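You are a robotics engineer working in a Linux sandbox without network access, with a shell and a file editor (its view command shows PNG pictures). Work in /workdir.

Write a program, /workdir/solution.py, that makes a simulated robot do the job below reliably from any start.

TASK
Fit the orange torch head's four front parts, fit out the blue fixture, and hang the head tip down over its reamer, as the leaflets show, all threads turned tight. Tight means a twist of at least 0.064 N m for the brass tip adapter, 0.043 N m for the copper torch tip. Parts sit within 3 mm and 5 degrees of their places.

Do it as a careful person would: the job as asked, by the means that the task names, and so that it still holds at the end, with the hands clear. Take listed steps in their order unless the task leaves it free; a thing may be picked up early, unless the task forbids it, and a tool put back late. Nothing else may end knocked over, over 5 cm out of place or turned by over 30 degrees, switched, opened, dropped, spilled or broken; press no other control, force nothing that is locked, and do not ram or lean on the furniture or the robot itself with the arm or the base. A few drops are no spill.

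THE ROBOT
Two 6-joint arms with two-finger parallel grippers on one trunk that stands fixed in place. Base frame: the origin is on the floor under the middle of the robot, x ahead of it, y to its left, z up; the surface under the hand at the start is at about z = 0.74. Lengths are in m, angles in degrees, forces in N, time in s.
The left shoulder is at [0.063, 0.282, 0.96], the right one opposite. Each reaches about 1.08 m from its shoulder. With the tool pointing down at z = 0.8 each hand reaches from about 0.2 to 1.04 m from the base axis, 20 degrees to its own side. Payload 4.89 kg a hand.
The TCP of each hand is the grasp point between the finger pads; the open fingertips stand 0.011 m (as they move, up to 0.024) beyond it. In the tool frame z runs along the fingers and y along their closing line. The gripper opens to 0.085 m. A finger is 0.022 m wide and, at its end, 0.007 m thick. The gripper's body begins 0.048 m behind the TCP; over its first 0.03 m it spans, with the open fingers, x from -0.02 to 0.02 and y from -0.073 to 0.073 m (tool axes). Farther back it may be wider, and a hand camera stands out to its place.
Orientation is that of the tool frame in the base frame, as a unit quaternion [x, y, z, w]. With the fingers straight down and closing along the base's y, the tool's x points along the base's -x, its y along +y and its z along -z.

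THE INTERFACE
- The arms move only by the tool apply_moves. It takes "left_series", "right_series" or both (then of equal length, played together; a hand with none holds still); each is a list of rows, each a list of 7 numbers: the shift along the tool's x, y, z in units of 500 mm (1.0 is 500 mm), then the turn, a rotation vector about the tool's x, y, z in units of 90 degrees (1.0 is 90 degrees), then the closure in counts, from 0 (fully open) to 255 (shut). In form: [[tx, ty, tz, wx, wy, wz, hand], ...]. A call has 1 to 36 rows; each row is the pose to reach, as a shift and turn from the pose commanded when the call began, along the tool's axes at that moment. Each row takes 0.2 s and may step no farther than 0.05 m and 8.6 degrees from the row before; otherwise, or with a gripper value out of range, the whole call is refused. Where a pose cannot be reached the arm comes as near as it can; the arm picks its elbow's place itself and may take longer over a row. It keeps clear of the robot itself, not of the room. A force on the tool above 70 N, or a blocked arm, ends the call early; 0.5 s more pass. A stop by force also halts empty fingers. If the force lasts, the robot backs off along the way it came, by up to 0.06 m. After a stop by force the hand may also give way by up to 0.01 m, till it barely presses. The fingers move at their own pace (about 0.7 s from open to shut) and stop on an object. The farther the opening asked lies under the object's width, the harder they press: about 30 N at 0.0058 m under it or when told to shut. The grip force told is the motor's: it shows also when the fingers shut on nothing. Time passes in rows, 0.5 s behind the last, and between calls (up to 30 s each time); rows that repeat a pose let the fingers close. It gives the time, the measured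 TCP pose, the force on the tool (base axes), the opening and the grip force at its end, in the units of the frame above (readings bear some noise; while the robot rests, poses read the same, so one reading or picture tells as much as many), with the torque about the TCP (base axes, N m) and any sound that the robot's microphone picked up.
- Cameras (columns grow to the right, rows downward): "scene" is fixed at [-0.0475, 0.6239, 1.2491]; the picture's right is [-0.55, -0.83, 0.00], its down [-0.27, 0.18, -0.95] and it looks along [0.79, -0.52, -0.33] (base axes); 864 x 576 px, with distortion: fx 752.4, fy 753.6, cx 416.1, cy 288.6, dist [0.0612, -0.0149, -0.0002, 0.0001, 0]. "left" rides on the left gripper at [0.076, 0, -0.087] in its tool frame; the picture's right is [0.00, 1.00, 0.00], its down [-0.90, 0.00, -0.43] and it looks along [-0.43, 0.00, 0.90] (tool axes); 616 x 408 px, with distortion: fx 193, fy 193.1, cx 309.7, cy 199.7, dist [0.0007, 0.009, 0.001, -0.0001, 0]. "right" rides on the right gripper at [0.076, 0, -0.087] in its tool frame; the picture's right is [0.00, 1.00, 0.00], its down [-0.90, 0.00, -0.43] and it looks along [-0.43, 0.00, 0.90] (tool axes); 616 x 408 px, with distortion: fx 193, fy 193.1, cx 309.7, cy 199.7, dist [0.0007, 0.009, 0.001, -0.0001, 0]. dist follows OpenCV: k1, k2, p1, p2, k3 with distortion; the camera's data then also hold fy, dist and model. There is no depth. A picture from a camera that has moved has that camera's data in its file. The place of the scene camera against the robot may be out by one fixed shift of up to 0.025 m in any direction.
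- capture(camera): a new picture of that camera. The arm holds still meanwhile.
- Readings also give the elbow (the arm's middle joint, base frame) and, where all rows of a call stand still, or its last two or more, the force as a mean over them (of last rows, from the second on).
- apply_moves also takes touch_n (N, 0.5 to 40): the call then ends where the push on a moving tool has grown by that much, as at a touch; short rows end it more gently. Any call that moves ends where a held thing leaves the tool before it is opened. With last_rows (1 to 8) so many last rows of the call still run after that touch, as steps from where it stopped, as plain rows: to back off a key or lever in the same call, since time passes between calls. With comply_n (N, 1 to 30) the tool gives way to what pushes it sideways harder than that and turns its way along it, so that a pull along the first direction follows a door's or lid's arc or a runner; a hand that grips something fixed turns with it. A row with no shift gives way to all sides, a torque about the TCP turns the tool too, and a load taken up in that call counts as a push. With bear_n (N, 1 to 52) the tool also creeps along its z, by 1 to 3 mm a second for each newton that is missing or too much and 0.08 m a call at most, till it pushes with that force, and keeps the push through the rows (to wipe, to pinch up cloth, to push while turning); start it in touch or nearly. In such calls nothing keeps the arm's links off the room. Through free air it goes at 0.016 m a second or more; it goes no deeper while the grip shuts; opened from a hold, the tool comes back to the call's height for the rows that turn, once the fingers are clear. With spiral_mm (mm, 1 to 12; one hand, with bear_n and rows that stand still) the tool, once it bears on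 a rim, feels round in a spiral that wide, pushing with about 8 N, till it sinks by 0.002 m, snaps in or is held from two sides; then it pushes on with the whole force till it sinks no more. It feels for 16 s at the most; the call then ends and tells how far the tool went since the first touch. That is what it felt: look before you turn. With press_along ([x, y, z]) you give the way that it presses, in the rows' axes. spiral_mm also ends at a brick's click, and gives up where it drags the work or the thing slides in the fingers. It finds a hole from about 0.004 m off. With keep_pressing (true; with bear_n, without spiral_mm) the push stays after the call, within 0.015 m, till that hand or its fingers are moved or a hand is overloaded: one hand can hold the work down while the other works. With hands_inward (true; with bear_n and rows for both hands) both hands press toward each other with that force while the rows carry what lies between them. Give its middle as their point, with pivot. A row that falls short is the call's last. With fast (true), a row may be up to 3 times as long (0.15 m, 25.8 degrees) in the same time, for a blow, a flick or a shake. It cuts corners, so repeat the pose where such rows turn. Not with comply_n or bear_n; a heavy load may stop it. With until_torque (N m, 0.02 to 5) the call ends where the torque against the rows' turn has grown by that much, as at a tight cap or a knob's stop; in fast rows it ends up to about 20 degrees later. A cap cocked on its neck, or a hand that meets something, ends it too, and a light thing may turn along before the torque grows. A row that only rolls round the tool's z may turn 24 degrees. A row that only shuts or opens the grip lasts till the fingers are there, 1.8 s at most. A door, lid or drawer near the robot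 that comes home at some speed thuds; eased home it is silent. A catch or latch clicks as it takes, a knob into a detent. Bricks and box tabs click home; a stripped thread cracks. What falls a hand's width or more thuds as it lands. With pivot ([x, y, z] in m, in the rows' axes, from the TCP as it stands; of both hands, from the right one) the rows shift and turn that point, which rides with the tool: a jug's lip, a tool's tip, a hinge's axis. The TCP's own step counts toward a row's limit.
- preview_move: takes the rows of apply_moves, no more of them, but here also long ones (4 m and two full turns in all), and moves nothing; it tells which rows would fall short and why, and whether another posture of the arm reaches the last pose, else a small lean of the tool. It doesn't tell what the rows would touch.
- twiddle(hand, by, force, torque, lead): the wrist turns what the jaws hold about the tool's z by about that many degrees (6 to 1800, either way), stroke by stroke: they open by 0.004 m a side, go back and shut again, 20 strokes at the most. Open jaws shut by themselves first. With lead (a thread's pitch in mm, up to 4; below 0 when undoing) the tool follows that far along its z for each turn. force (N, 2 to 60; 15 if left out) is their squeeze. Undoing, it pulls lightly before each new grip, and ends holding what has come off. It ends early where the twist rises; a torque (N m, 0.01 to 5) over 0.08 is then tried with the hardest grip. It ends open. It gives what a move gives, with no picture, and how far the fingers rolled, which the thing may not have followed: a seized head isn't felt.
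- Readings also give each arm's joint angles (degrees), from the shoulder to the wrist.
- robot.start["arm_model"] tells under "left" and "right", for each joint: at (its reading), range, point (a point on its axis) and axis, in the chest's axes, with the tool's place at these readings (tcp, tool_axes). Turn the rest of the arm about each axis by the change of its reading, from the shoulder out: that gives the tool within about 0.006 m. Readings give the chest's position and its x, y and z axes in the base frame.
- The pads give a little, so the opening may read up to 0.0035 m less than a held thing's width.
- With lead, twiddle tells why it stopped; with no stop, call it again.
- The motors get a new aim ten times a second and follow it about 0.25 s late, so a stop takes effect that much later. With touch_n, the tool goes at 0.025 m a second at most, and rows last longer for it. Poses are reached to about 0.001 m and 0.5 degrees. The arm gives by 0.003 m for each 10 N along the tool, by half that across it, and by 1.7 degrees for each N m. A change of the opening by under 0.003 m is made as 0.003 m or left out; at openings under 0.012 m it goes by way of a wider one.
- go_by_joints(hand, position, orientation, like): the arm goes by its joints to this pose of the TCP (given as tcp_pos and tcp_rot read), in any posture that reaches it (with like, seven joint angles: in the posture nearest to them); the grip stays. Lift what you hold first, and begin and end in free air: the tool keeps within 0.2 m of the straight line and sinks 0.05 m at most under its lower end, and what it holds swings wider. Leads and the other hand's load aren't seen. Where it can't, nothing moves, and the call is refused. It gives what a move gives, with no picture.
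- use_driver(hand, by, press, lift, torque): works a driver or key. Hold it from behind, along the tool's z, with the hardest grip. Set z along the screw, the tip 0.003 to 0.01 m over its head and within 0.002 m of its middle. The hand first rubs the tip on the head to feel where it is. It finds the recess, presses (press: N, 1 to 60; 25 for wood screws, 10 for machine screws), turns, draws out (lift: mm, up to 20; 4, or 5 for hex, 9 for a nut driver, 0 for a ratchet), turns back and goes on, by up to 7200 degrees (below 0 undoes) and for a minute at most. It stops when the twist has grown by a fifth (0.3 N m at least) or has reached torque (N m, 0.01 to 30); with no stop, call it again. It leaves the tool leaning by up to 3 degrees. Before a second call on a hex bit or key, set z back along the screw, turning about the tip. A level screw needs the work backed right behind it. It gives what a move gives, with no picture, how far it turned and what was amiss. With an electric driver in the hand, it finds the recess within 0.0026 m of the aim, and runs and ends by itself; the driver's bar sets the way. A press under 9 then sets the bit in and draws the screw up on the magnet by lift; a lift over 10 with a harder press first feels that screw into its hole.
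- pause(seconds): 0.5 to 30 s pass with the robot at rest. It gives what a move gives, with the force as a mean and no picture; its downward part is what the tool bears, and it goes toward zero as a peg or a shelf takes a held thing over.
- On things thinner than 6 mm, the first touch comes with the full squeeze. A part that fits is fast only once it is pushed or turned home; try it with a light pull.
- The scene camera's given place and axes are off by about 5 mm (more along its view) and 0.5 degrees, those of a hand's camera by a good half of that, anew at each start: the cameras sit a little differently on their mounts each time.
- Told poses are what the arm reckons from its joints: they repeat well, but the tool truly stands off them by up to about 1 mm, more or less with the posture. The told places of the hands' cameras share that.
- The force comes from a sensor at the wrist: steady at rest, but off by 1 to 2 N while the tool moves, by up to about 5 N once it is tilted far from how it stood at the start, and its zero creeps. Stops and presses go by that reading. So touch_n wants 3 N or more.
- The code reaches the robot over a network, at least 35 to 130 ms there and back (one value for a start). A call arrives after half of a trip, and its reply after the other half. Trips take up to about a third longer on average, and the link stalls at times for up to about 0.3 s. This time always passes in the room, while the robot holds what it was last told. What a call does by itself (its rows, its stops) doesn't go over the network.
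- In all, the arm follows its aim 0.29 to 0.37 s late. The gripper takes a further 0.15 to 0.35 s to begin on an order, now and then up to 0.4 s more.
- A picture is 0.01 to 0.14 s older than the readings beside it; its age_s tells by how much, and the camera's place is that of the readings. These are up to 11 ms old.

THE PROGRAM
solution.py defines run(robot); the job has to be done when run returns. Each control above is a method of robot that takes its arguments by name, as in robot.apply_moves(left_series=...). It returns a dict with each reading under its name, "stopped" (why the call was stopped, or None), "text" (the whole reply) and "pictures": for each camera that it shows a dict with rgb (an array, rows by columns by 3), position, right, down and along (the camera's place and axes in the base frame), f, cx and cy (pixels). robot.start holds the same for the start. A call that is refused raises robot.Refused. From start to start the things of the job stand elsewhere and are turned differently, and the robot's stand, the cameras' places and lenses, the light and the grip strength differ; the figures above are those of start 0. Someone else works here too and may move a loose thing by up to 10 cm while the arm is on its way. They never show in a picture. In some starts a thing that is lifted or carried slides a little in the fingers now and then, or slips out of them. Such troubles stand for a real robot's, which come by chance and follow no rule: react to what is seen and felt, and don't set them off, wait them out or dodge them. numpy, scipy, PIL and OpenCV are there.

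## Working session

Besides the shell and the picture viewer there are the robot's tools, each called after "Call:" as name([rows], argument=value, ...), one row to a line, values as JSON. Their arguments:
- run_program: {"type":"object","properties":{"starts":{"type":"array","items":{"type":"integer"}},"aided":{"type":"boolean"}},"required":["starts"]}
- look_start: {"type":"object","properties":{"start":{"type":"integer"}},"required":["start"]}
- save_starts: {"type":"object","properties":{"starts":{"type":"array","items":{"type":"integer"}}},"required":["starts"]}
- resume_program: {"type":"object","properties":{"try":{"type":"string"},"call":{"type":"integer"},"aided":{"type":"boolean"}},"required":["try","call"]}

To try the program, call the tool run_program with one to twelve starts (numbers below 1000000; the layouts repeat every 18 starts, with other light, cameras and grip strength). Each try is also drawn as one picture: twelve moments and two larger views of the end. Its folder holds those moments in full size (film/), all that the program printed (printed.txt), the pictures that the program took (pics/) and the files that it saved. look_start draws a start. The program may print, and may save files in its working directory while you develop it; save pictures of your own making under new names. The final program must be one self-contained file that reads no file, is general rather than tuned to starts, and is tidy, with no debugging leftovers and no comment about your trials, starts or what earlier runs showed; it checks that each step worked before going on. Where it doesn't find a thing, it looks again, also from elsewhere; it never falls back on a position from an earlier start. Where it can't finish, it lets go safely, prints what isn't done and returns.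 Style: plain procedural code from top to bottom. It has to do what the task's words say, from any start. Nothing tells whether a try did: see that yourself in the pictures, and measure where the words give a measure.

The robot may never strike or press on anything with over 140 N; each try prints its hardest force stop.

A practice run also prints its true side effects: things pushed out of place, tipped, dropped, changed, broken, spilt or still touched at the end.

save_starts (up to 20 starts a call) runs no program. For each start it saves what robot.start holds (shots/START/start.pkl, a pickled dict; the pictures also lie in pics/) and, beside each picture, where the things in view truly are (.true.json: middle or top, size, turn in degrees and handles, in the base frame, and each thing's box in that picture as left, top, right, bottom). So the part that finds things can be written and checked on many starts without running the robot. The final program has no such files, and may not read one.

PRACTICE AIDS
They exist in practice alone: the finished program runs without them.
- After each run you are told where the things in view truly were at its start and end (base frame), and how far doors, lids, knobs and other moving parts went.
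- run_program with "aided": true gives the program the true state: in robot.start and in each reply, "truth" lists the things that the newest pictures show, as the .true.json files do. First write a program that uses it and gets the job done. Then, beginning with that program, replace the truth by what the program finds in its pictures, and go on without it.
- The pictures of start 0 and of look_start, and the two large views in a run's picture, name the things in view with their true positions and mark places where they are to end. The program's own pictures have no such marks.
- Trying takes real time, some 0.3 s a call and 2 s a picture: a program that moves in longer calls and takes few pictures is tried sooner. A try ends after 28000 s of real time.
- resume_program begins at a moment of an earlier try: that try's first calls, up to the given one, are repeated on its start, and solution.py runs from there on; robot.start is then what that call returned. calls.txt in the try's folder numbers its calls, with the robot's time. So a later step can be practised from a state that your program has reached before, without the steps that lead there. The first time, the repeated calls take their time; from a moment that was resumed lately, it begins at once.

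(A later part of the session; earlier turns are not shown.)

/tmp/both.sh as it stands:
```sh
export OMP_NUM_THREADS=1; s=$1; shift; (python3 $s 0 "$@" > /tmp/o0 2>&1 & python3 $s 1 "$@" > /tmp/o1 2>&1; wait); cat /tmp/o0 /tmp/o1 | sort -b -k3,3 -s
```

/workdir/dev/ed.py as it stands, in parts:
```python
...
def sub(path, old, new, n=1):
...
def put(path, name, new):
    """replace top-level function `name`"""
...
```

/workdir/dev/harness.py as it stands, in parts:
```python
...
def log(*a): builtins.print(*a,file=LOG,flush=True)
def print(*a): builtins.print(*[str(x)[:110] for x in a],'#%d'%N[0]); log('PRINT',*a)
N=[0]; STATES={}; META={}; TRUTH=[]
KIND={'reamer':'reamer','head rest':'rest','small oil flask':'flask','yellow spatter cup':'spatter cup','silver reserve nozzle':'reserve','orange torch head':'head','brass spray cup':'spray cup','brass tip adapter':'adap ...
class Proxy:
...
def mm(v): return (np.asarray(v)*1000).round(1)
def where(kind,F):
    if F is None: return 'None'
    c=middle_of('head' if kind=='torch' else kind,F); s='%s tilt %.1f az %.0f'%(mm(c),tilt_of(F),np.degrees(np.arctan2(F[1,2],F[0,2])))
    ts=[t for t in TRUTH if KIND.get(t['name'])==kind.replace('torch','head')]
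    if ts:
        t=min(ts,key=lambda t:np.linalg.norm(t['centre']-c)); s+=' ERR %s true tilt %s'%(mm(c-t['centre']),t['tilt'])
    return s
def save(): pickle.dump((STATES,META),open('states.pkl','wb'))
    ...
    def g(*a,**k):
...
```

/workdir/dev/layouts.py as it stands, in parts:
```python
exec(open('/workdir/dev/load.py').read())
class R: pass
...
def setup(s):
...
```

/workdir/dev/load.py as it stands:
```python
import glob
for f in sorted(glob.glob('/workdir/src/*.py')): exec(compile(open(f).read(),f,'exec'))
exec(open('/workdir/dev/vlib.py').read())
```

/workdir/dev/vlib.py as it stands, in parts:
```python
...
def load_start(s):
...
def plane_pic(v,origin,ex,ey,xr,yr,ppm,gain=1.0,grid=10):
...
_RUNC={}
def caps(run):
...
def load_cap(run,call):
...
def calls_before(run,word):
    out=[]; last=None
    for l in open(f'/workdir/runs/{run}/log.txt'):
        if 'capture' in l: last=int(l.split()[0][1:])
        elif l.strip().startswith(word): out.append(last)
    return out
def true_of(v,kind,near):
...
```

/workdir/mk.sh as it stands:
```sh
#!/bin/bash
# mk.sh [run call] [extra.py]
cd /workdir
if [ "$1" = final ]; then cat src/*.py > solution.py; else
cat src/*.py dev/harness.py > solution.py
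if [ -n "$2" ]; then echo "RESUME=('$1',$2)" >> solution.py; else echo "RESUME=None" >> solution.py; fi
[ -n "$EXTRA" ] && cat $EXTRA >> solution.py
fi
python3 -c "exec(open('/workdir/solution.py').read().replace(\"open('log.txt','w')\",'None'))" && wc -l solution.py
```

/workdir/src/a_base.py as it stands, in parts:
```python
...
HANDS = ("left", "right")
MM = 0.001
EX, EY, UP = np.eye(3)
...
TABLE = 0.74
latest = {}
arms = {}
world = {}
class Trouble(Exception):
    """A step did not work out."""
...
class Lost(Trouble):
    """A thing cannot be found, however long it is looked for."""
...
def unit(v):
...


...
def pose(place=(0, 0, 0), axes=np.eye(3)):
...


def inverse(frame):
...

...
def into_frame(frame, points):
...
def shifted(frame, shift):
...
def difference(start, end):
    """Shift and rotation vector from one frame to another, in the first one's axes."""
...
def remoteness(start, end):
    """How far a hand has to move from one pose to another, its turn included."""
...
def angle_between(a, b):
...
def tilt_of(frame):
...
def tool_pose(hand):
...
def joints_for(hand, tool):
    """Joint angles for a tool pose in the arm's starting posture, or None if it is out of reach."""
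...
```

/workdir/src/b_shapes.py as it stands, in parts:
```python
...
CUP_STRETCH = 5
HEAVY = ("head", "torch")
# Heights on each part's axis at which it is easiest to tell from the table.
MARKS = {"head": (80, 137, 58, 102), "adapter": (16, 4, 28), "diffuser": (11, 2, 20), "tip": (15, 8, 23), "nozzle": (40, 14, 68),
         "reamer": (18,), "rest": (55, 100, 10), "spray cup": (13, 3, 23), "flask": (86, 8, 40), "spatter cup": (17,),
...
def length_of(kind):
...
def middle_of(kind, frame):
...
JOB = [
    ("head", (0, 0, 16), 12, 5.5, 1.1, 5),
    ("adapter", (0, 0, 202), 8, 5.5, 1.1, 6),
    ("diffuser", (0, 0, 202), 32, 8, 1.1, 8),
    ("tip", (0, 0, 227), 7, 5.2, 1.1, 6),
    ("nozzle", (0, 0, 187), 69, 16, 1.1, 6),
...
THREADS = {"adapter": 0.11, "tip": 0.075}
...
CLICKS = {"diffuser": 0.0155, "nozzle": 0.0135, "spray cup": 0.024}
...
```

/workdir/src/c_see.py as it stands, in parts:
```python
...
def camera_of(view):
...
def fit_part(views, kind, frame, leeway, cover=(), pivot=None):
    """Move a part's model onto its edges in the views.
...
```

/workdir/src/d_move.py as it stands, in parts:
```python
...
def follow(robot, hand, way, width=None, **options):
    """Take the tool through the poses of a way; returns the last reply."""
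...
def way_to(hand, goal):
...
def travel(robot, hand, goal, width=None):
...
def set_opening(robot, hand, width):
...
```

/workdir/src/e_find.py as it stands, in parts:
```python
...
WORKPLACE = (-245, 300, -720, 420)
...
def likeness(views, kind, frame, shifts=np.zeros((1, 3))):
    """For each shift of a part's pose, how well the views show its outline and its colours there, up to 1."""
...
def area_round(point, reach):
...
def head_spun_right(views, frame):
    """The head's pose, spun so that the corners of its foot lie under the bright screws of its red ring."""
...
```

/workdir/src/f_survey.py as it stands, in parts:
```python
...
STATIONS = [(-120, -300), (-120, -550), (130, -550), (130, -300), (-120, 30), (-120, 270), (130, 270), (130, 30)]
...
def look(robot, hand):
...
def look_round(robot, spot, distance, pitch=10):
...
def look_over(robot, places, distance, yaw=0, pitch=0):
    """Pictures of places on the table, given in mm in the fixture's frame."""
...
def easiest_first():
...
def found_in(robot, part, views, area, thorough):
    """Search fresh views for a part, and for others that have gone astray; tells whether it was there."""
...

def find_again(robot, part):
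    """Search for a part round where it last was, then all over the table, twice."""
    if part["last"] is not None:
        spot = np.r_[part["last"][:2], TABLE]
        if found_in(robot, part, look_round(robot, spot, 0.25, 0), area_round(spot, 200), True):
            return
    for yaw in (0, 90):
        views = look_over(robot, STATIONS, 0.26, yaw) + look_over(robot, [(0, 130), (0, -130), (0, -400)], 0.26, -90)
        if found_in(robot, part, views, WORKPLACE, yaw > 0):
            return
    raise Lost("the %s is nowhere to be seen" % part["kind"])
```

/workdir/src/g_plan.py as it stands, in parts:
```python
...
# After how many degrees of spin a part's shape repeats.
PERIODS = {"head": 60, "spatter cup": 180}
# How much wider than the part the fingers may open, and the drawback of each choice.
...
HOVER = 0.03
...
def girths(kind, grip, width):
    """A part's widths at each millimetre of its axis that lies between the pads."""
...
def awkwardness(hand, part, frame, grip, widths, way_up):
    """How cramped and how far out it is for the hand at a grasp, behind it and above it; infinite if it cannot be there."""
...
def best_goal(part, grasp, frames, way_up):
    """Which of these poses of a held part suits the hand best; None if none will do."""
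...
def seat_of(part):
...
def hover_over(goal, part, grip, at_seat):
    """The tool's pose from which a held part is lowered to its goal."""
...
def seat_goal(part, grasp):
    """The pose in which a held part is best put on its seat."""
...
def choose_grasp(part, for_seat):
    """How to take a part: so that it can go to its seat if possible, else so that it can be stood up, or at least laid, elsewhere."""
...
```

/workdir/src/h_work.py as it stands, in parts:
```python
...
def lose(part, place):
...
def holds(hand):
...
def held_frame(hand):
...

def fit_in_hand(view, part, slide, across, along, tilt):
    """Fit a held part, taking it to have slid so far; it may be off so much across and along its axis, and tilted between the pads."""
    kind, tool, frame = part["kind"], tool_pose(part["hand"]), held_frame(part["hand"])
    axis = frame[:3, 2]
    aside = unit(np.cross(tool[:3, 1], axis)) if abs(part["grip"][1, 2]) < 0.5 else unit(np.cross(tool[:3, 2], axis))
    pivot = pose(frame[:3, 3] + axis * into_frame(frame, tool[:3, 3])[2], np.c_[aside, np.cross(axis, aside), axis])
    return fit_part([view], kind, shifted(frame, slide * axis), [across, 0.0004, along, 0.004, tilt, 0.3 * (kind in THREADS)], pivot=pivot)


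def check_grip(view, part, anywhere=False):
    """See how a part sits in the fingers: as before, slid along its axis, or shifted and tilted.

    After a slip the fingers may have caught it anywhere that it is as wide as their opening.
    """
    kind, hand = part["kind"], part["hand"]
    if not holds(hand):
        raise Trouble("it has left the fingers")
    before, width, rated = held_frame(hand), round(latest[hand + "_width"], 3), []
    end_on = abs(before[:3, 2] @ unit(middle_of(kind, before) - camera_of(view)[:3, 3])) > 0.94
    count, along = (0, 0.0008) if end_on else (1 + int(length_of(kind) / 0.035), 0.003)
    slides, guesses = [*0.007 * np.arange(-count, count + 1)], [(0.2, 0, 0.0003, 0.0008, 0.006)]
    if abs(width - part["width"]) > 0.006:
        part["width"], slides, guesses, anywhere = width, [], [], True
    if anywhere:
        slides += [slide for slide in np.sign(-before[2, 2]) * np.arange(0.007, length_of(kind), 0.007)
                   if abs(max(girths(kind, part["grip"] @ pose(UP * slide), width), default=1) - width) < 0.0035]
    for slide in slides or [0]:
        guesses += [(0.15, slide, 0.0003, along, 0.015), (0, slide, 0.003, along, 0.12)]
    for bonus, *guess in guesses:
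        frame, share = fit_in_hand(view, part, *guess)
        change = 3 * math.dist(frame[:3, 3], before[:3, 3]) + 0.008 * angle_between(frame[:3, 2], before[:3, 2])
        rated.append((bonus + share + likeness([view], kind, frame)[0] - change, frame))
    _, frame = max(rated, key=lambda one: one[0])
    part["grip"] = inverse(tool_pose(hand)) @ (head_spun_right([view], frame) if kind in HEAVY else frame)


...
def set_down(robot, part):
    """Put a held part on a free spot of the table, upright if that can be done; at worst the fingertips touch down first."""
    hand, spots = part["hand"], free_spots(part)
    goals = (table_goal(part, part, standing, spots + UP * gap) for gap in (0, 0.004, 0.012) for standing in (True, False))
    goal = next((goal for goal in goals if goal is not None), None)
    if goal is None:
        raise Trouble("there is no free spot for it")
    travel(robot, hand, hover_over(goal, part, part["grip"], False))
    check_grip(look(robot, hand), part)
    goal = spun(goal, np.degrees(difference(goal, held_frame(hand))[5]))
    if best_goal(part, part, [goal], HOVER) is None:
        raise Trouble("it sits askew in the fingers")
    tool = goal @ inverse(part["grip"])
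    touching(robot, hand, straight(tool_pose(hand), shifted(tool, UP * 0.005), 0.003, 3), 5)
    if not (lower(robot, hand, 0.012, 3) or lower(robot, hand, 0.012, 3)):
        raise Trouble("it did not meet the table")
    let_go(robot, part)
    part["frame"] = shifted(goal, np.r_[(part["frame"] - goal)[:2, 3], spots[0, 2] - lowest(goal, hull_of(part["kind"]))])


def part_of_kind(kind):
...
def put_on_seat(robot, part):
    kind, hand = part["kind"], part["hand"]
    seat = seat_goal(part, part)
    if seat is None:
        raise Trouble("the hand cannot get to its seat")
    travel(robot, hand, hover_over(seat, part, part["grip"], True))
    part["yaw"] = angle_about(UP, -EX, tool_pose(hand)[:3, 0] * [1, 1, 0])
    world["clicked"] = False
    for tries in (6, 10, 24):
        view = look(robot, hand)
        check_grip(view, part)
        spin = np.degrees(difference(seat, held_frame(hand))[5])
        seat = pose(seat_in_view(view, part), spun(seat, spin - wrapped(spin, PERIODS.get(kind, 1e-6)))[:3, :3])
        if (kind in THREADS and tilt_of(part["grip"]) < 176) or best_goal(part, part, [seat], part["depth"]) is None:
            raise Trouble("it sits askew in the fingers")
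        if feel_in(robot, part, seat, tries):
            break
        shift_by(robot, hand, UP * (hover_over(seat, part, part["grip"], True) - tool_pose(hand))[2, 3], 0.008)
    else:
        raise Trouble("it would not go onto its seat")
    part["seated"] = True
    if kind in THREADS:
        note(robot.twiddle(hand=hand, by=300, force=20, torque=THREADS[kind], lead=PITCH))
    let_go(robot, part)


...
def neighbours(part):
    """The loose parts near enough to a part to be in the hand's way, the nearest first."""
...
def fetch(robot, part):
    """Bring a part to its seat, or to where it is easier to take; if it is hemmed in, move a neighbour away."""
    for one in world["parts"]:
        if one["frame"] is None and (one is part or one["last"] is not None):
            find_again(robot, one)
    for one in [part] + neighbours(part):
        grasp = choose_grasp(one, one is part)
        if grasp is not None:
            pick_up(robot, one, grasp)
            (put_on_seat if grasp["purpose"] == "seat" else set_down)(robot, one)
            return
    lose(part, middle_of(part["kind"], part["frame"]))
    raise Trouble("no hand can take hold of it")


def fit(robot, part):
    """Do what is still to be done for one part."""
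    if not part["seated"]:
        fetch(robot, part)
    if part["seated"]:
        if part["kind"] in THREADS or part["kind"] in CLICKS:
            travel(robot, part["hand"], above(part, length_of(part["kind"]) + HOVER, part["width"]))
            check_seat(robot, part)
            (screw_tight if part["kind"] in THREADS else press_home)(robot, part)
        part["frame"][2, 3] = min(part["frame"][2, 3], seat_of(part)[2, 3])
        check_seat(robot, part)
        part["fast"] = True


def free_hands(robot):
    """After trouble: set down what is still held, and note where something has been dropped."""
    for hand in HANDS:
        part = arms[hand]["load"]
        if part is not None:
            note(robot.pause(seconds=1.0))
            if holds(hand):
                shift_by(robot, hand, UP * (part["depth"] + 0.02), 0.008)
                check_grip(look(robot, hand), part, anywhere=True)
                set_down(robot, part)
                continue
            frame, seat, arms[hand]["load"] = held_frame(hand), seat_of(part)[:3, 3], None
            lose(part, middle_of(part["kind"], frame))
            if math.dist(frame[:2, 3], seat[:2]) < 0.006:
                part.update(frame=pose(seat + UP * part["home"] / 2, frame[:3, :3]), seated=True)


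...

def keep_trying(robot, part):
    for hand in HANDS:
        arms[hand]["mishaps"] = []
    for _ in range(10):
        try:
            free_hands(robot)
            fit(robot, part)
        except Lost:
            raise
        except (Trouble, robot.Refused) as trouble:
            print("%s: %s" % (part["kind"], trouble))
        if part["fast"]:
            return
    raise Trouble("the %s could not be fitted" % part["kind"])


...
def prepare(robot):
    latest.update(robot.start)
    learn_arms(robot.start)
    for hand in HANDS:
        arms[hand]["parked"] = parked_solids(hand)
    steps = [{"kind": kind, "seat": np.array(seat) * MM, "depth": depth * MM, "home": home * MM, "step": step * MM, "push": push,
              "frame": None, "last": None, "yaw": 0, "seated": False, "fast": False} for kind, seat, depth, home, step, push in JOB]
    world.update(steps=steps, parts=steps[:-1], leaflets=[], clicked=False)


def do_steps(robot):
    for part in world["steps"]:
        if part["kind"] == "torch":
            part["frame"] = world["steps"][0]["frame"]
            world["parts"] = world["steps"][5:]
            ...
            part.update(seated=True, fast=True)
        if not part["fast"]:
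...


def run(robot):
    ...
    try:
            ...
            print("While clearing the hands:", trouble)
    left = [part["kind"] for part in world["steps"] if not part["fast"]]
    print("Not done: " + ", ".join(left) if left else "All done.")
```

View /workdir/v/a.png

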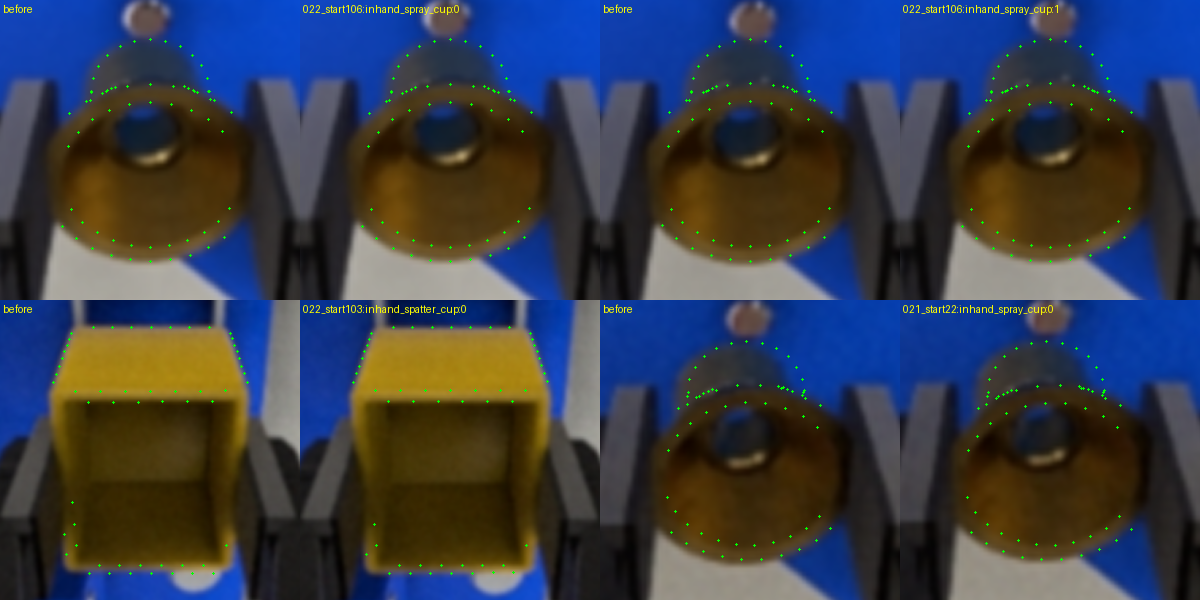

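```bash
cd /workdir && cp -r src /tmp/src_022 && cat > /tmp/e5.py <<'EOF'
exec(open('/workdir/dev/ed.py').read())
put('h','fit_in_hand','''
def fit_in_hand(view, part, slide, across, along, tilt):
    """Fit a held part, taking it to have slid so far; it may be off so much across and along its axis, and tilted between the pads."""
    kind, tool, frame = part["kind"], tool_pose(part["hand"]), held_frame(part["hand"])
    axis = frame[:3, 2]
    aside = unit(np.cross(tool[:3, 1], axis)) if abs(part["grip"][1, 2]) < 0.5 else unit(np.cross(tool[:3, 2], axis))
    height = length_of(kind) if kind in HELD_BY_RIM else into_frame(frame, tool[:3, 3])[2]
    tilts = [max(tilt, 0.05)] * 2 if kind in HELD_BY_RIM else [0.004, tilt]
    return fit_part([view], kind, shifted(frame, slide * axis), [across, 0.0004, along, *tilts, 0.3 * (kind in THREADS)],
                    pivot=pose(frame[:3, 3] + axis * height, np.c_[aside, np.cross(axis, aside), axis]))
''')
sub('b','''HEAVY = ("head", "torch")
''','''HEAVY = ("head", "torch")
HELD_BY_RIM = ("spray cup",)
''')
put('h','check_grip','''
def check_grip(view, part):
    """See how a part sits in the fingers: as before, slid along its axis, or shifted and tilted.

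    It may have slid down to anywhere that it is as wide as the fingers' opening.
    """
    kind, hand = part["kind"], part["hand"]
    if not holds(hand):
        raise Trouble("it has left the fingers")
    before, width, rated = held_frame(hand), round(latest[hand + "_width"], 3), []
    end_on = abs(before[:3, 2] @ unit(middle_of(kind, before) - camera_of(view)[:3, 3])) > 0.94
    along = 0.0008 if end_on else 0.003
    slides = np.copysign(0.007, -before[2, 2]) * np.arange(-1 - length_of(kind) // 0.035, length_of(kind) / 0.007)
    slides = [slide for slide in slides if abs(slide) < 0.01 or abs(girths(kind, part["grip"] @ pose(UP * slide), width).max(initial=0) - width) < 0.0035]
    guesses = [(0.2, 0, 0.0003, 0.0008, 0.006)]
    if abs(width - part["width"]) > 0.006:
        part["width"], guesses = width, []
    for slide in [0] if end_on else slides:
        guesses += [(0.15, slide, 0.0003, along, 0.015), (0, slide, 0.003, along, 0.12)]
    for bonus, *guess in guesses:
        frame, share = fit_in_hand(view, part, *guess)
        change = 3 * math.dist(frame[:3, 3], before[:3, 3]) + 0.008 * angle_between(frame[:3, 2], before[:3, 2])
        rated.append((bonus + share + likeness([view], kind, frame)[0] - change, frame))
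    _, frame = max(rated, key=lambda one: one[0])
    part["grip"] = inverse(tool_pose(hand)) @ (head_spun_right([view], frame) if kind in HEAVY else frame)


def check_goal(part, goal, planned, way_up):
    """Make sure that the hand can still bring a part to its goal if that takes another pose than planned."""
    if remoteness(planned, goal @ inverse(part["grip"])) > 0.004 and best_goal(part, part, [goal], way_up) is None:
        raise Trouble("it has moved too far in the fingers")
''')
sub('h','check_grip(look(robot, hand), part, anywhere=True)','check_grip(look(robot, hand), part)')
sub('h','''    travel(robot, hand, hover_over(goal, part, part["grip"], False))
''','''    planned = goal @ inverse(part["grip"])
    travel(robot, hand, hover_over(goal, part, part["grip"], False))
''')
sub('h','''    if best_goal(part, part, [goal], HOVER) is None:
        raise Trouble("it sits askew in the fingers")
''','''    check_goal(part, goal, planned, HOVER)
''')
sub('h','''    travel(robot, hand, hover_over(seat, part, part["grip"], True))
''','''    planned = seat @ inverse(part["grip"])
    travel(robot, hand, hover_over(seat, part, part["grip"], True))
''')
sub('h','''        if (kind in THREADS and tilt_of(part["grip"]) < 176) or best_goal(part, part, [seat], part["depth"]) is None:
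''','''        check_goal(part, seat, planned, part["depth"])
        if kind in THREADS and tilt_of(part["grip"]) < 176:
''')
EOF
python3 /tmp/e5.py; cat > /tmp/g1.py <<'EOF'
exec(open('/workdir/dev/load.py').read())
import re
runs=sorted(os.path.basename(r) for r in glob.glob('/workdir/runs/02[012]_*'))[int(sys.argv[1])::2]
n=0
for run in runs:
    L=[l for l in open(f'/workdir/runs/{run}/log.txt') if l.strip().startswith('inhand')]
    for c,l in zip(calls_before(run,'inhand'),L):
        v=load_cap(run,c); h=v['hand']; p=arms[h]['load']; k=p['kind']; t0=time.time(); check_grip(v,p); dt=time.time()-t0; n+=1
        old=np.array(l.split('-> [')[1].split(']')[0].split(),float); new=mm(p['grip'][:3,3]); F=held_frame(h)
        if np.abs(old-new).max()>.8 or dt>3 or k=='spray cup':
            t=true_of(v,k,F[:3,3]); print(run,c,k,old,new,'tilt %.1f'%tilt_of(F),'%.1fs'%dt,'' if t is None else 'ERR %s tilt %s was %s'%(mm(middle_of(k.replace('torch','head'),F)-t['centre']),t['tilt'],l.split('ERR')[1].split('true')[0]))
    _RUNC.clear()
print(n)
EOF
bash /tmp/both.sh /tmp/g1.py
```

```text
193
198
021_start30 316 flask [ 0.7 -0.8 86.9] [  0.3  -1.3 101.7] tilt 0.7 0.1s ERR [-0.6  0.3  0.7] tilt 1 was  [-1.1  0.5 15.5] 
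021_start22 102 head [100.2  -0.1  76.8] [97.   0.8 80.6] tilt 3.0 0.5s ERR [  3.8 -16.5   4.1] tilt 20 was  [  3.1 -15.2   3.7] 
022_start107 336 reserve [ 0.2  0.5 67.2] [ 0.1  0.6 86.8] tilt 0.5 0.2s 
020_start20 312 spray cup [ 0.   0.6 35.6] [ 0.   0.7 35.6] tilt 0.5 0.2s ERR [0.1 0.7 0. ] tilt 0 was  [0.1 0.7 0. ] 
020_start27 296 spray cup [-0.5  0.4 35.9] [-0.6  0.4 35.9] tilt 0.1 0.2s ERR [1.5 1.2 0.5] tilt 1 was  [1.5 1.2 0.5] 
020_start35 309 spray cup [-0.1 -0.4 35.4] [-0.  -0.7 35.4] tilt 0.8 0.2s ERR [1.4 1.2 0.5] tilt 1 was  [1.4 1.3 0.5] 
021_start25 328 spray cup [-0.6  0.2 34.9] [-0.6  0.  34.9] tilt 0.7 0.1s ERR [ 1.4  1.1 -0.3] tilt 1 was  [ 1.3  1.1 -0.3] 
021_start29 469 spray cup [ 0.2 -0.1 34.7] [ 0.2 -0.3 34.7] tilt 1.0 0.1s ERR [0.2 1.5 0.2] tilt 0 was  [0.2 1.6 0.2] 
022_start100 184 spray cup [-0.8  0.3 34.3] [-0.8  0.3 34.3] tilt 0.1 0.1s 
022_start102 224 spray cup [-0.   0.3 35.6] [ 0.   0.1 35.6] tilt 0.9 0.1s 
022_start104 238 spray cup [ 0.2  0.1 35.2] [ 0.3  0.3 35.2] tilt 0.6 0.1s 
022_start106 186 spray cup [-0.3  0.4 34.6] [-0.3 -0.8 34.6] tilt 3.0 0.1s 
022_start106 209 spray cup [-0.4  0.3 34.1] [-0.3 -0.8 34. ] tilt 2.8 0.1s 
020_start34 322 spray cup [-0.6  0.8 34.8] [-0.7  0.9 34.9] tilt 0.8 0.2s ERR [-1.   0.7  0.3] tilt 1 was  [-1.   0.7  0.4] 
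020_start37 348 spray cup [ 0.1  0.9 34.1] [ 0.2  0.8 34.1] tilt 0.2 0.2s ERR [-0.5  1.7  1.4] tilt 0 was  [-0.5  1.7  1.4] 
021_start22 412 spray cup [-0.8  0.4 34.3] [-1.  -2.  34.1] tilt 5.2 0.1s ERR [0.  1.  0.2] tilt 6 was  [-0.9  1.8  0. ] 
021_start22 435 spray cup [-0.8  0.5 34.2] [-1.  -3.7 33.7] tilt 8.6 0.1s ERR [0.1 0.9 0.3] tilt 11 was  [-1.7  2.5 -0.1] 
021_start22 471 spray cup [-0.8  0.7 34.4] [-1.1 -3.5 33.9] tilt 8.2 0.1s ERR [-0.1  1.4 -0.2] tilt 11 was  [-1.9  2.9 -0.5] 
021_start22 568 spray cup [-0.8  1.  34.2] [-1.  -5.1 33.4] tilt 12.3 0.1s ERR [0.1 0.3 0.2] tilt 12 was  [-2.1  2.7 -0.3] 
021_start22 583 spray cup [-0.7  0.4 35.7] [-0.9  0.4 35.7] tilt 0.5 0.1s ERR [ 0.3  0.3 -0.7] tilt 0 was  [ 0.3  0.2 -0.7] 
021_start28 337 spray cup [-0.4  0.1 35.2] [-0.4 -0.  35.2] tilt 0.4 0.2s ERR [0.8 0.6 0.4] tilt 0 was  [0.8 0.6 0.4] 
021_start30 293 spray cup [ 0.3 -0.3 34.3] [ 0.3 -0.5 34.3] tilt 0.9 0.1s ERR [0.7 0.9 0.6] tilt 1 was  [0.7 0.9 0.6] 
021_start32 230 spray cup [-0.1  0.3 34.9] [ 0.   0.3 34.8] tilt 0.6 0.1s ERR [1.  0.4 0.8] tilt 0 was  [1.  0.5 0.7] 
022_start101 275 spray cup [-0.2  0.8 34.7] [-0.1  0.9 34.7] tilt 0.6 0.1s 
022_start103 237 spray cup [-0.6 -0.1 35.1] [-0.5 -0.3 35.1] tilt 1.1 0.1s 
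022_start105 226 spray cup [-0.6 -0.4 35.5] [-0.5 -0.6 35.5] tilt 0.3 0.1s 
022_start107 199 spray cup [ 0.1  0.  35.1] [ 0.1 -0.1 35.1] tilt 0.2 0.1s 
020_start28 173 tip [-0.2  0.4 28.7] [-5.2  0.3 34.4] tilt 0.0 0.1s ERR [-0.2 -0.5 -0.2] tilt 0 was  [-0.6 -1.4  7.3] 
```

```bash
cd /workdir && ls -la v | head -60; ls
```

```text
total 12068
drwxr-xr-x 2 agent agent    4096 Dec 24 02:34 .
drwxr-xr-x 9 agent agent    4096 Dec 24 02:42 ..
-rw-r--r-- 1 agent agent  530870 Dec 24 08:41 a.png
-rw-r--r-- 1 agent agent  209641 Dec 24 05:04 b.png
-rw-r--r-- 1 agent agent  115471 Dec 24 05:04 c.png
-rw-r--r-- 1 agent agent  273645 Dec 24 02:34 d_102_reamer.png
-rw-r--r-- 1 agent agent  246140 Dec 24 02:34 d_102_tip.png
-rw-r--r-- 1 agent agent  287498 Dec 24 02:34 d_112_reamer.png
-rw-r--r-- 1 agent agent  246897 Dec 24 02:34 d_112_tip.png
-rw-r--r-- 1 agent agent 2700660 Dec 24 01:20 m0.png
-rw-r--r-- 1 agent agent 2342265 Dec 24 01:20 m1.png
-rw-r--r-- 1 agent agent 2526817 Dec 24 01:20 m2.png
-rw-r--r-- 1 agent agent 2843251 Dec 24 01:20 m3.png
dev
mk.sh
pics
runs
shots
solution.py
src
start0
v
```

```bash
cd /workdir; ls runs | head -20; python3 - <<'EOF'
exec(open('/workdir/dev/load.py').read())
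best=[]
for run in ['022_start102','022_start104','022_start101']:
    S,M,F=caps(run)
    for c in sorted(M):
        if c<45: continue
        a,w=M[c]['state']; L=min((s for s in w['leaflets'][::2]),key=lambda s:s[0][1,3])[0]
        j=json.load(open(F[c][:-3]+'json')); d=L[:3,3]-j['position']
        if unit(d)@j['along']>.55: best.append((np.linalg.norm(d)/abs(unit(d)@L[:3,2]),run,c,L))
best.sort(key=lambda b:b[0]); print([b[:3] for b in best[:5]])
_,run,c,L=best[0]; v=load_cap(run,c)
plane_pic(v,L[:3,3]+L[:3,2]*.003,-L[:3,1],L[:3,0],(-215,215),(-155,155),2.6,1.2,1000).save('/workdir/v/a.png')
EOF
```

```text
Run 017 (12 aided at once): 6 could not run, 2 killed (sandbox has 4 GB / 2 cores; program ran here) -> cut memory, run <=6-8 at once. dev/layouts.py N.. = offline planner test on all layouts; vlib load_cap(run,call), calls_before(run,word).
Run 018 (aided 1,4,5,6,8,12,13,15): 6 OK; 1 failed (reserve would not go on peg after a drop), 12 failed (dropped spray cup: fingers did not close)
003_start4
004_start8
005_start0
005_start1
006_start0
006_start1
007_start0
008_start0
009_start0
010_start0
011_start0
012_start14
012_start8
013_start11
013_start12
013_start13
013_start15
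013_start2
013_start4
013_start5
[(np.float64(0.2466775526694073), '022_start101', 323), (np.float64(0.2875126425695769), '022_start101', 289), (np.float64(0.32091477971204446), '022_start104', 303), (np.float64(0.3310345353317283), '022_start102', 239), (np.float64(0.36586012948708063), '022_start101', 296)]
```

View /workdir/v/a.png

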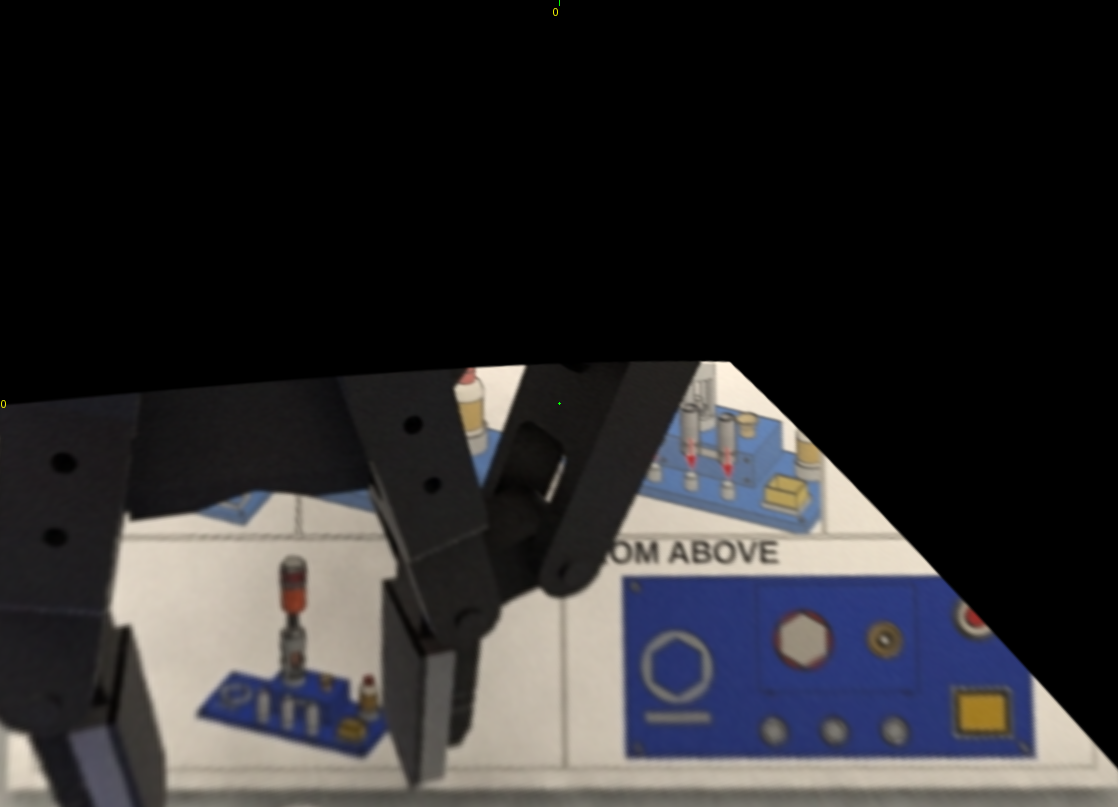

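```bash
cd /workdir && cat > /tmp/t3.py <<'EOF'
exec(open('/workdir/dev/layouts.py').read())
for s in range(18)[int(sys.argv[1])::2]:
    setup(s)
    for p in world['steps'][:-1]: p['frame']=seat_of(p); p['seated']=True
    p=world['steps'][-1]; world['parts']=world['steps'][5:]; out=''
    for per in (None,60):
        PERIODS.pop('torch',None)
        if per: PERIODS['torch']=per
        p['frame']=world['steps'][0]['frame']; t0=time.time(); g=choose_grasp(p,True); G=g['grip']; h=g['hand']; goal=seat_goal(p,g)
        out+=' | %s %s c%.1f seat c%.1f j%s -> %s %.0fs'%(g['purpose'],h[0],g['cost'],awkwardness(h,p,goal,G,(.052,.064),.1),joints_for(h,p['frame']@inverse(G))[3:].round(),joints_for(h,goal@inverse(G))[3:].round(),time.time()-t0)
    print('a b %02d'%s,out)
EOF
bash /tmp/both.sh /tmp/t3.py; python3 - <<'EOF'
exec(open('/workdir/dev/load.py').read())
load_start(0); print(arms['left']['range'],arms['right']['range'])
EOF
```

```text
a b 00  | seat l c9.0 seat c0.0 j[161.  15. 103.] -> [249.  92.  -0.] 2s | seat l c9.0 seat c0.5 j[161.  15. 103.] -> [250.  52.  12.] 2s
a b 01  | seat l c8.5 seat c0.1 j[78. 26. 33.] -> [256. 100.  -3.] 2s | seat l c8.5 seat c0.1 j[78. 26. 33.] -> [256. 100.  -3.] 2s
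a b 02  | seat l c9.1 seat c0.0 j[201.  22. 139.] -> [245.  86.   1.] 2s | seat l c9.1 seat c0.3 j[201.  22. 139.] -> [246.  66.   7.] 2s
a b 03  | seat l c8.8 seat c0.1 j[114.  17.  62.] -> [251.  98.  -2.] 2s | seat l c8.8 seat c0.2 j[114.  17.  62.] -> [253.  77.   3.] 2s
a b 04  | seat l c8.2 seat c1.5 j[69. 38. 20.] -> [-25.  19. 128.] 2s | seat l c8.2 seat c1.6 j[69. 38. 20.] -> [-12.  29. 151.] 2s
a b 05  | seat l c8.7 seat c0.1 j[135.  15.  76.] -> [254.  84.   2.] 2s | seat l c8.7 seat c0.1 j[135.  15.  76.] -> [254.  84.   2.] 2s
a b 06  | seat l c8.2 seat c1.5 j[72. 35. 23.] -> [-33.  16. 115.] 2s | seat l c8.3 seat c1.8 j[59. 45. 15.] -> [ -9.  36. 158.] 2s
a b 07  | seat l c8.4 seat c1.5 j[82. 27. 32.] -> [-32.  19. 129.] 2s | seat l c8.5 seat c2.0 j[63. 38. 20.] -> [-21.  29. 151.] 2s
a b 08  | seat l c8.1 seat c1.4 j[71. 54. 11.] -> [-24.  15. 101.] 1s | seat l c8.1 seat c1.5 j[71. 54. 11.] -> [  2.  22. 139.] 1s
a b 09  | seat l c9.0 seat c0.1 j[177.  17. 118.] -> [245.  96.  -2.] 2s | seat l c9.0 seat c0.4 j[177.  17. 118.] -> [247.  56.  10.] 2s
a b 10  | seat l c8.5 seat c1.4 j[91. 23. 39.] -> [-41.  16. 113.] 2s | seat l c8.5 seat c1.4 j[91. 23. 39.] -> [-41.  16. 113.] 2s
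a b 11  | seat l c8.6 seat c0.0 j[100.  19.  50.] -> [254.  93.  -1.] 2s | seat l c8.6 seat c0.2 j[100.  19.  50.] -> [256.  72.   5.] 2s
a b 12  | seat l c9.2 seat c0.1 j[177.  17. 118.] -> [245.  96.  -2.] 2s | seat l c9.2 seat c0.4 j[177.  17. 118.] -> [247.  56.  10.] 2s
a b 13  | seat l c8.5 seat c1.4 j[91. 23. 39.] -> [-41.  16. 113.] 2s | seat l c8.5 seat c1.4 j[91. 23. 39.] -> [-41.  16. 113.] 2s
a b 14  | seat l c9.2 seat c0.1 j[177.  17. 118.] -> [245.  96.  -2.] 2s | seat l c9.2 seat c0.4 j[177.  17. 118.] -> [247.  56.  10.] 2s
a b 15  | seat l c8.5 seat c0.0 j[98. 20. 47.] -> [254.  91.  -0.] 2s | seat l c8.5 seat c0.3 j[98. 20. 47.] -> [252. 112.  -6.] 2s
a b 16  | seat l c9.0 seat c0.1 j[193.  19. 129.] -> [249.  82.   2.] 2s | seat l c9.0 seat c0.4 j[193.  19. 129.] -> [250.  62.   8.] 2s
a b 17  | seat l c9.0 seat c0.1 j[181.  17. 116.] -> [251.  98.  -2.] 2s | seat l c9.0 seat c0.4 j[181.  17. 116.] -> [253.  57.  10.] 2s
[[-170.  170.]
 [ -95.  112.]
 [   2.  164.]
 [ -66.  273.]
 [-170.  170.]
 [-175.  175.]] [[-170.  170.]
 [ -95.  112.]
 [   2.  164.]
 [ -66.  273.]
 [-170.  170.]
 [-175.  175.]]
```

```bash
cd /workdir && cat > /tmp/g2.py <<'EOF'
exec(open('/workdir/dev/load.py').read())
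runs=sorted(os.path.basename(r) for r in glob.glob('/workdir/runs/02[012]_*'))[int(sys.argv[1])::2]
for run in runs:
    o=[]
    for c in calls_before(run,'inhand torch'):
        v=load_cap(run,c); h=v['hand']; p=arms[h]['load']; g=p['grip']; check_grip(v,p); o.append(round(np.degrees(difference(g,p['grip'])[5]),1))
    print('a b',run,*o)
    _RUNC.clear()
EOF
bash /tmp/both.sh /tmp/g2.py | cut -c5- | tr '\n' ';'
```

```text
020_start20 -0.0 0.0;020_start25;020_start27 0.0 0.0;020_start28;020_start30;020_start34 -0.0 -0.0;020_start35 0.0 -0.0;020_start37 0.0 -0.0;021_start21 -0.0 -0.0;021_start22 -0.0 -0.0;021_start25 0.0 0.0;021_start28 -0.0 -0.0;021_start29 0.0 0.0;021_start30 -0.0 0.0;021_start31 -0.0 0.0;021_start32 0.0 -0.0;022_start100 -0.0 0.0 0.0 0.0 -0.0 -0.0;022_start101 -0.0 0.0;022_start102 0.0 -0.0;022_start103 0.0 -0.0;022_start104 -0.0 -0.0;022_start105 0.0 0.0;022_start106 -0.0 0.0;022_start107 -0.0 -0.0;
```

```bash
cd /workdir && cat > /tmp/e6.py <<'EOF'
exec(open('/workdir/dev/ed.py').read())
sub('g','PERIODS = {"head": 60, "spatter cup": 180}','PERIODS = {"head": 60, "torch": 60, "spatter cup": 180}')
put('f','find_again','''
def find_again(robot, part):
    """Search for a part round where it last was, then all over the table, twice; the hand keeps above its height."""
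    distance = max(0.25, 0.16 + length_of(part["kind"]))
    if part["last"] is not None:
        spot = np.r_[part["last"][:2], TABLE]
        if found_in(robot, part, look_round(robot, spot, distance, 0), area_round(spot, 0.8 * distance / MM), True):
            return
    for yaw in (0, 90):
        views = look_over(robot, STATIONS, distance, yaw) + look_over(robot, [(0, 130), (0, -130), (0, -400)], distance, -90)
        if found_in(robot, part, views, WORKPLACE, yaw > 0):
            return
    raise Lost("the %s is nowhere to be seen" % part["kind"])
''')
sub('f','distance = max(0.25, 0.16','distance = max(0.26, 0.16')
sub('h','''    for one in world["parts"]:
        if one["frame"] is None and (one is part or one["last"] is not None):
            find_again(robot, one)
    for one in [part] + neighbours(part):''','''    for one in [part] + neighbours(part):''')
sub('h','''    """Do what is still to be done for one part."""
''','''    """Do what is still to be done for one part, once all that has gone astray is found."""
    for one in easiest_first():
        if one["frame"] is None and (one is part or one["last"] is not None):
            find_again(robot, one)
''')
sub('h','''        part["fast"] = True
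''','''        part.update(fast=True, shaken=False)
''')
sub('h','''            lose(part, middle_of(part["kind"], frame))
            if math.dist(frame[:2, 3], seat[:2]) < 0.006:''','''            lose(part, middle_of(part["kind"], frame))
            for one in world["parts"]:
                one["shaken"] |= part["kind"] in HEAVY and one["kind"] not in CLICKS
            if math.dist(frame[:2, 3], seat[:2]) < 0.006:''')
put('h','keep_trying','')
sub('h','''"frame": None, "last": None, "yaw": 0, "seated": False, "fast": False} for kind, seat, depth, home, step, push in JOB]''',
'''"frame": None, "last": None, "yaw": 0, "seated": False, "fast": False, "shaken": False, "tries": 0}
             for kind, seat, depth, home, step, push in JOB]''')
put('h','do_steps','''
def steps_left():
    """The parts that are not yet in place, or that a heavy fall may have knocked out of it."""
    caged = "reamer" if part_of_kind("rest")["seated"] else None
    return [part for part in world["steps"] if not part["fast"] or (part["shaken"] and part["kind"] != caged)]


def begin_step(part):
    for hand in HANDS:
        arms[hand]["mishaps"] = []
    if part["kind"] == "torch":
        part["frame"] = world["steps"][0]["frame"]
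        world["parts"] = world["steps"][5:]


def do_steps(robot):
    """Work on the first step that is left, till there is none."""
    head = world["steps"][0]
    if head["frame"] is not None and math.dist(head["frame"][:3, 3], seat_of(head)[:3, 3]) < 0.004:
        head.update(seated=True, fast=True)
    while steps_left():
        part = steps_left()[0]
        if part["tries"] == 0:
            begin_step(part)
        if part["tries"] == 12:
            raise Trouble("the %s could not be fitted" % part["kind"])
        part["tries"] += 1
        try:
            free_hands(robot)
            fit(robot, steps_left()[0])
        except Lost:
            raise
        except (Trouble, robot.Refused) as trouble:
            print("%s: %s" % (part["kind"], trouble))
''')
sub('h','''    left = [part["kind"] for part in world["steps"] if not part["fast"]]
    print("Not done: " + ", ".join(left) if left else "All done.")''','''    left = [part["kind"] for part in steps_left()]
    print("Not known to be in place: " + ", ".join(left) if left else "All done.")''')
EOF
python3 /tmp/e6.py; cat > /tmp/drop3.py <<'EOF'
# practice: drop parts on their way to the seat, and recover
_put=put_on_seat; _find=find_again; RNG=[]
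def put_on_seat(robot,part):
    if not RNG: RNG.append(np.random.default_rng(int(abs(world['fixture'][0,3])*1e7)))
    rng=RNG[0]; h=part['hand']; seat=seat_goal(part,part)
    if seat is not None and not part.get('dropped') and rng.random()<{'torch':1,'head':1,'nozzle':0,'rest':.1,'reserve':.1}.get(part['kind'],.25) and into_frame(world['fixture'],tool_pose(h)[:3,3])[0]>-.13:
        part['dropped']=True
        follow(robot,h,way_to(h,hover_over(seat,part,part['grip'],True))[:rng.integers(1,4)])
        set_opening(robot,h,part['width']+.01); set_opening(robot,h,0); raise Trouble('HARNESS DROP')
    _put(robot,part)
def find_again(robot,part):
    try: _find(robot,part)
    except Lost:
        if part['kind'] not in ('tip','reamer','spray cup','flask','spatter cup','reserve'): raise
        part.update(fast=True,last=None); world['parts']=[p for p in world['parts'] if p is not part]; part['gone']=True; raise Trouble('HARNESS GAVE UP')
_left=steps_left
def steps_left(): return [p for p in _left() if not p.get('gone')]
EOF
EXTRA=/tmp/drop3.py ./mk.sh; grep -n "def run" -B3 -A18 src/h_work.py | head -40
```

```text
2099 solution.py
429-            print("%s: %s" % (part["kind"], trouble))
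430-
431-
432:def run(robot):
433-    prepare(robot)
434-    try:
435-        survey(robot)
436-        do_steps(robot)
437-    except (Trouble, robot.Refused) as trouble:
438-        print("Stopped:", trouble)
439-    for clear in (free_hands, put_straight_down, park_both):
440-        try:
441-            clear(robot)
442-        except (Trouble, robot.Refused) as trouble:
443-            print("While clearing the hands:", trouble)
444-    left = [part["kind"] for part in steps_left()]
445-    print("Not known to be in place: " + ", ".join(left) if left else "All done.")
```

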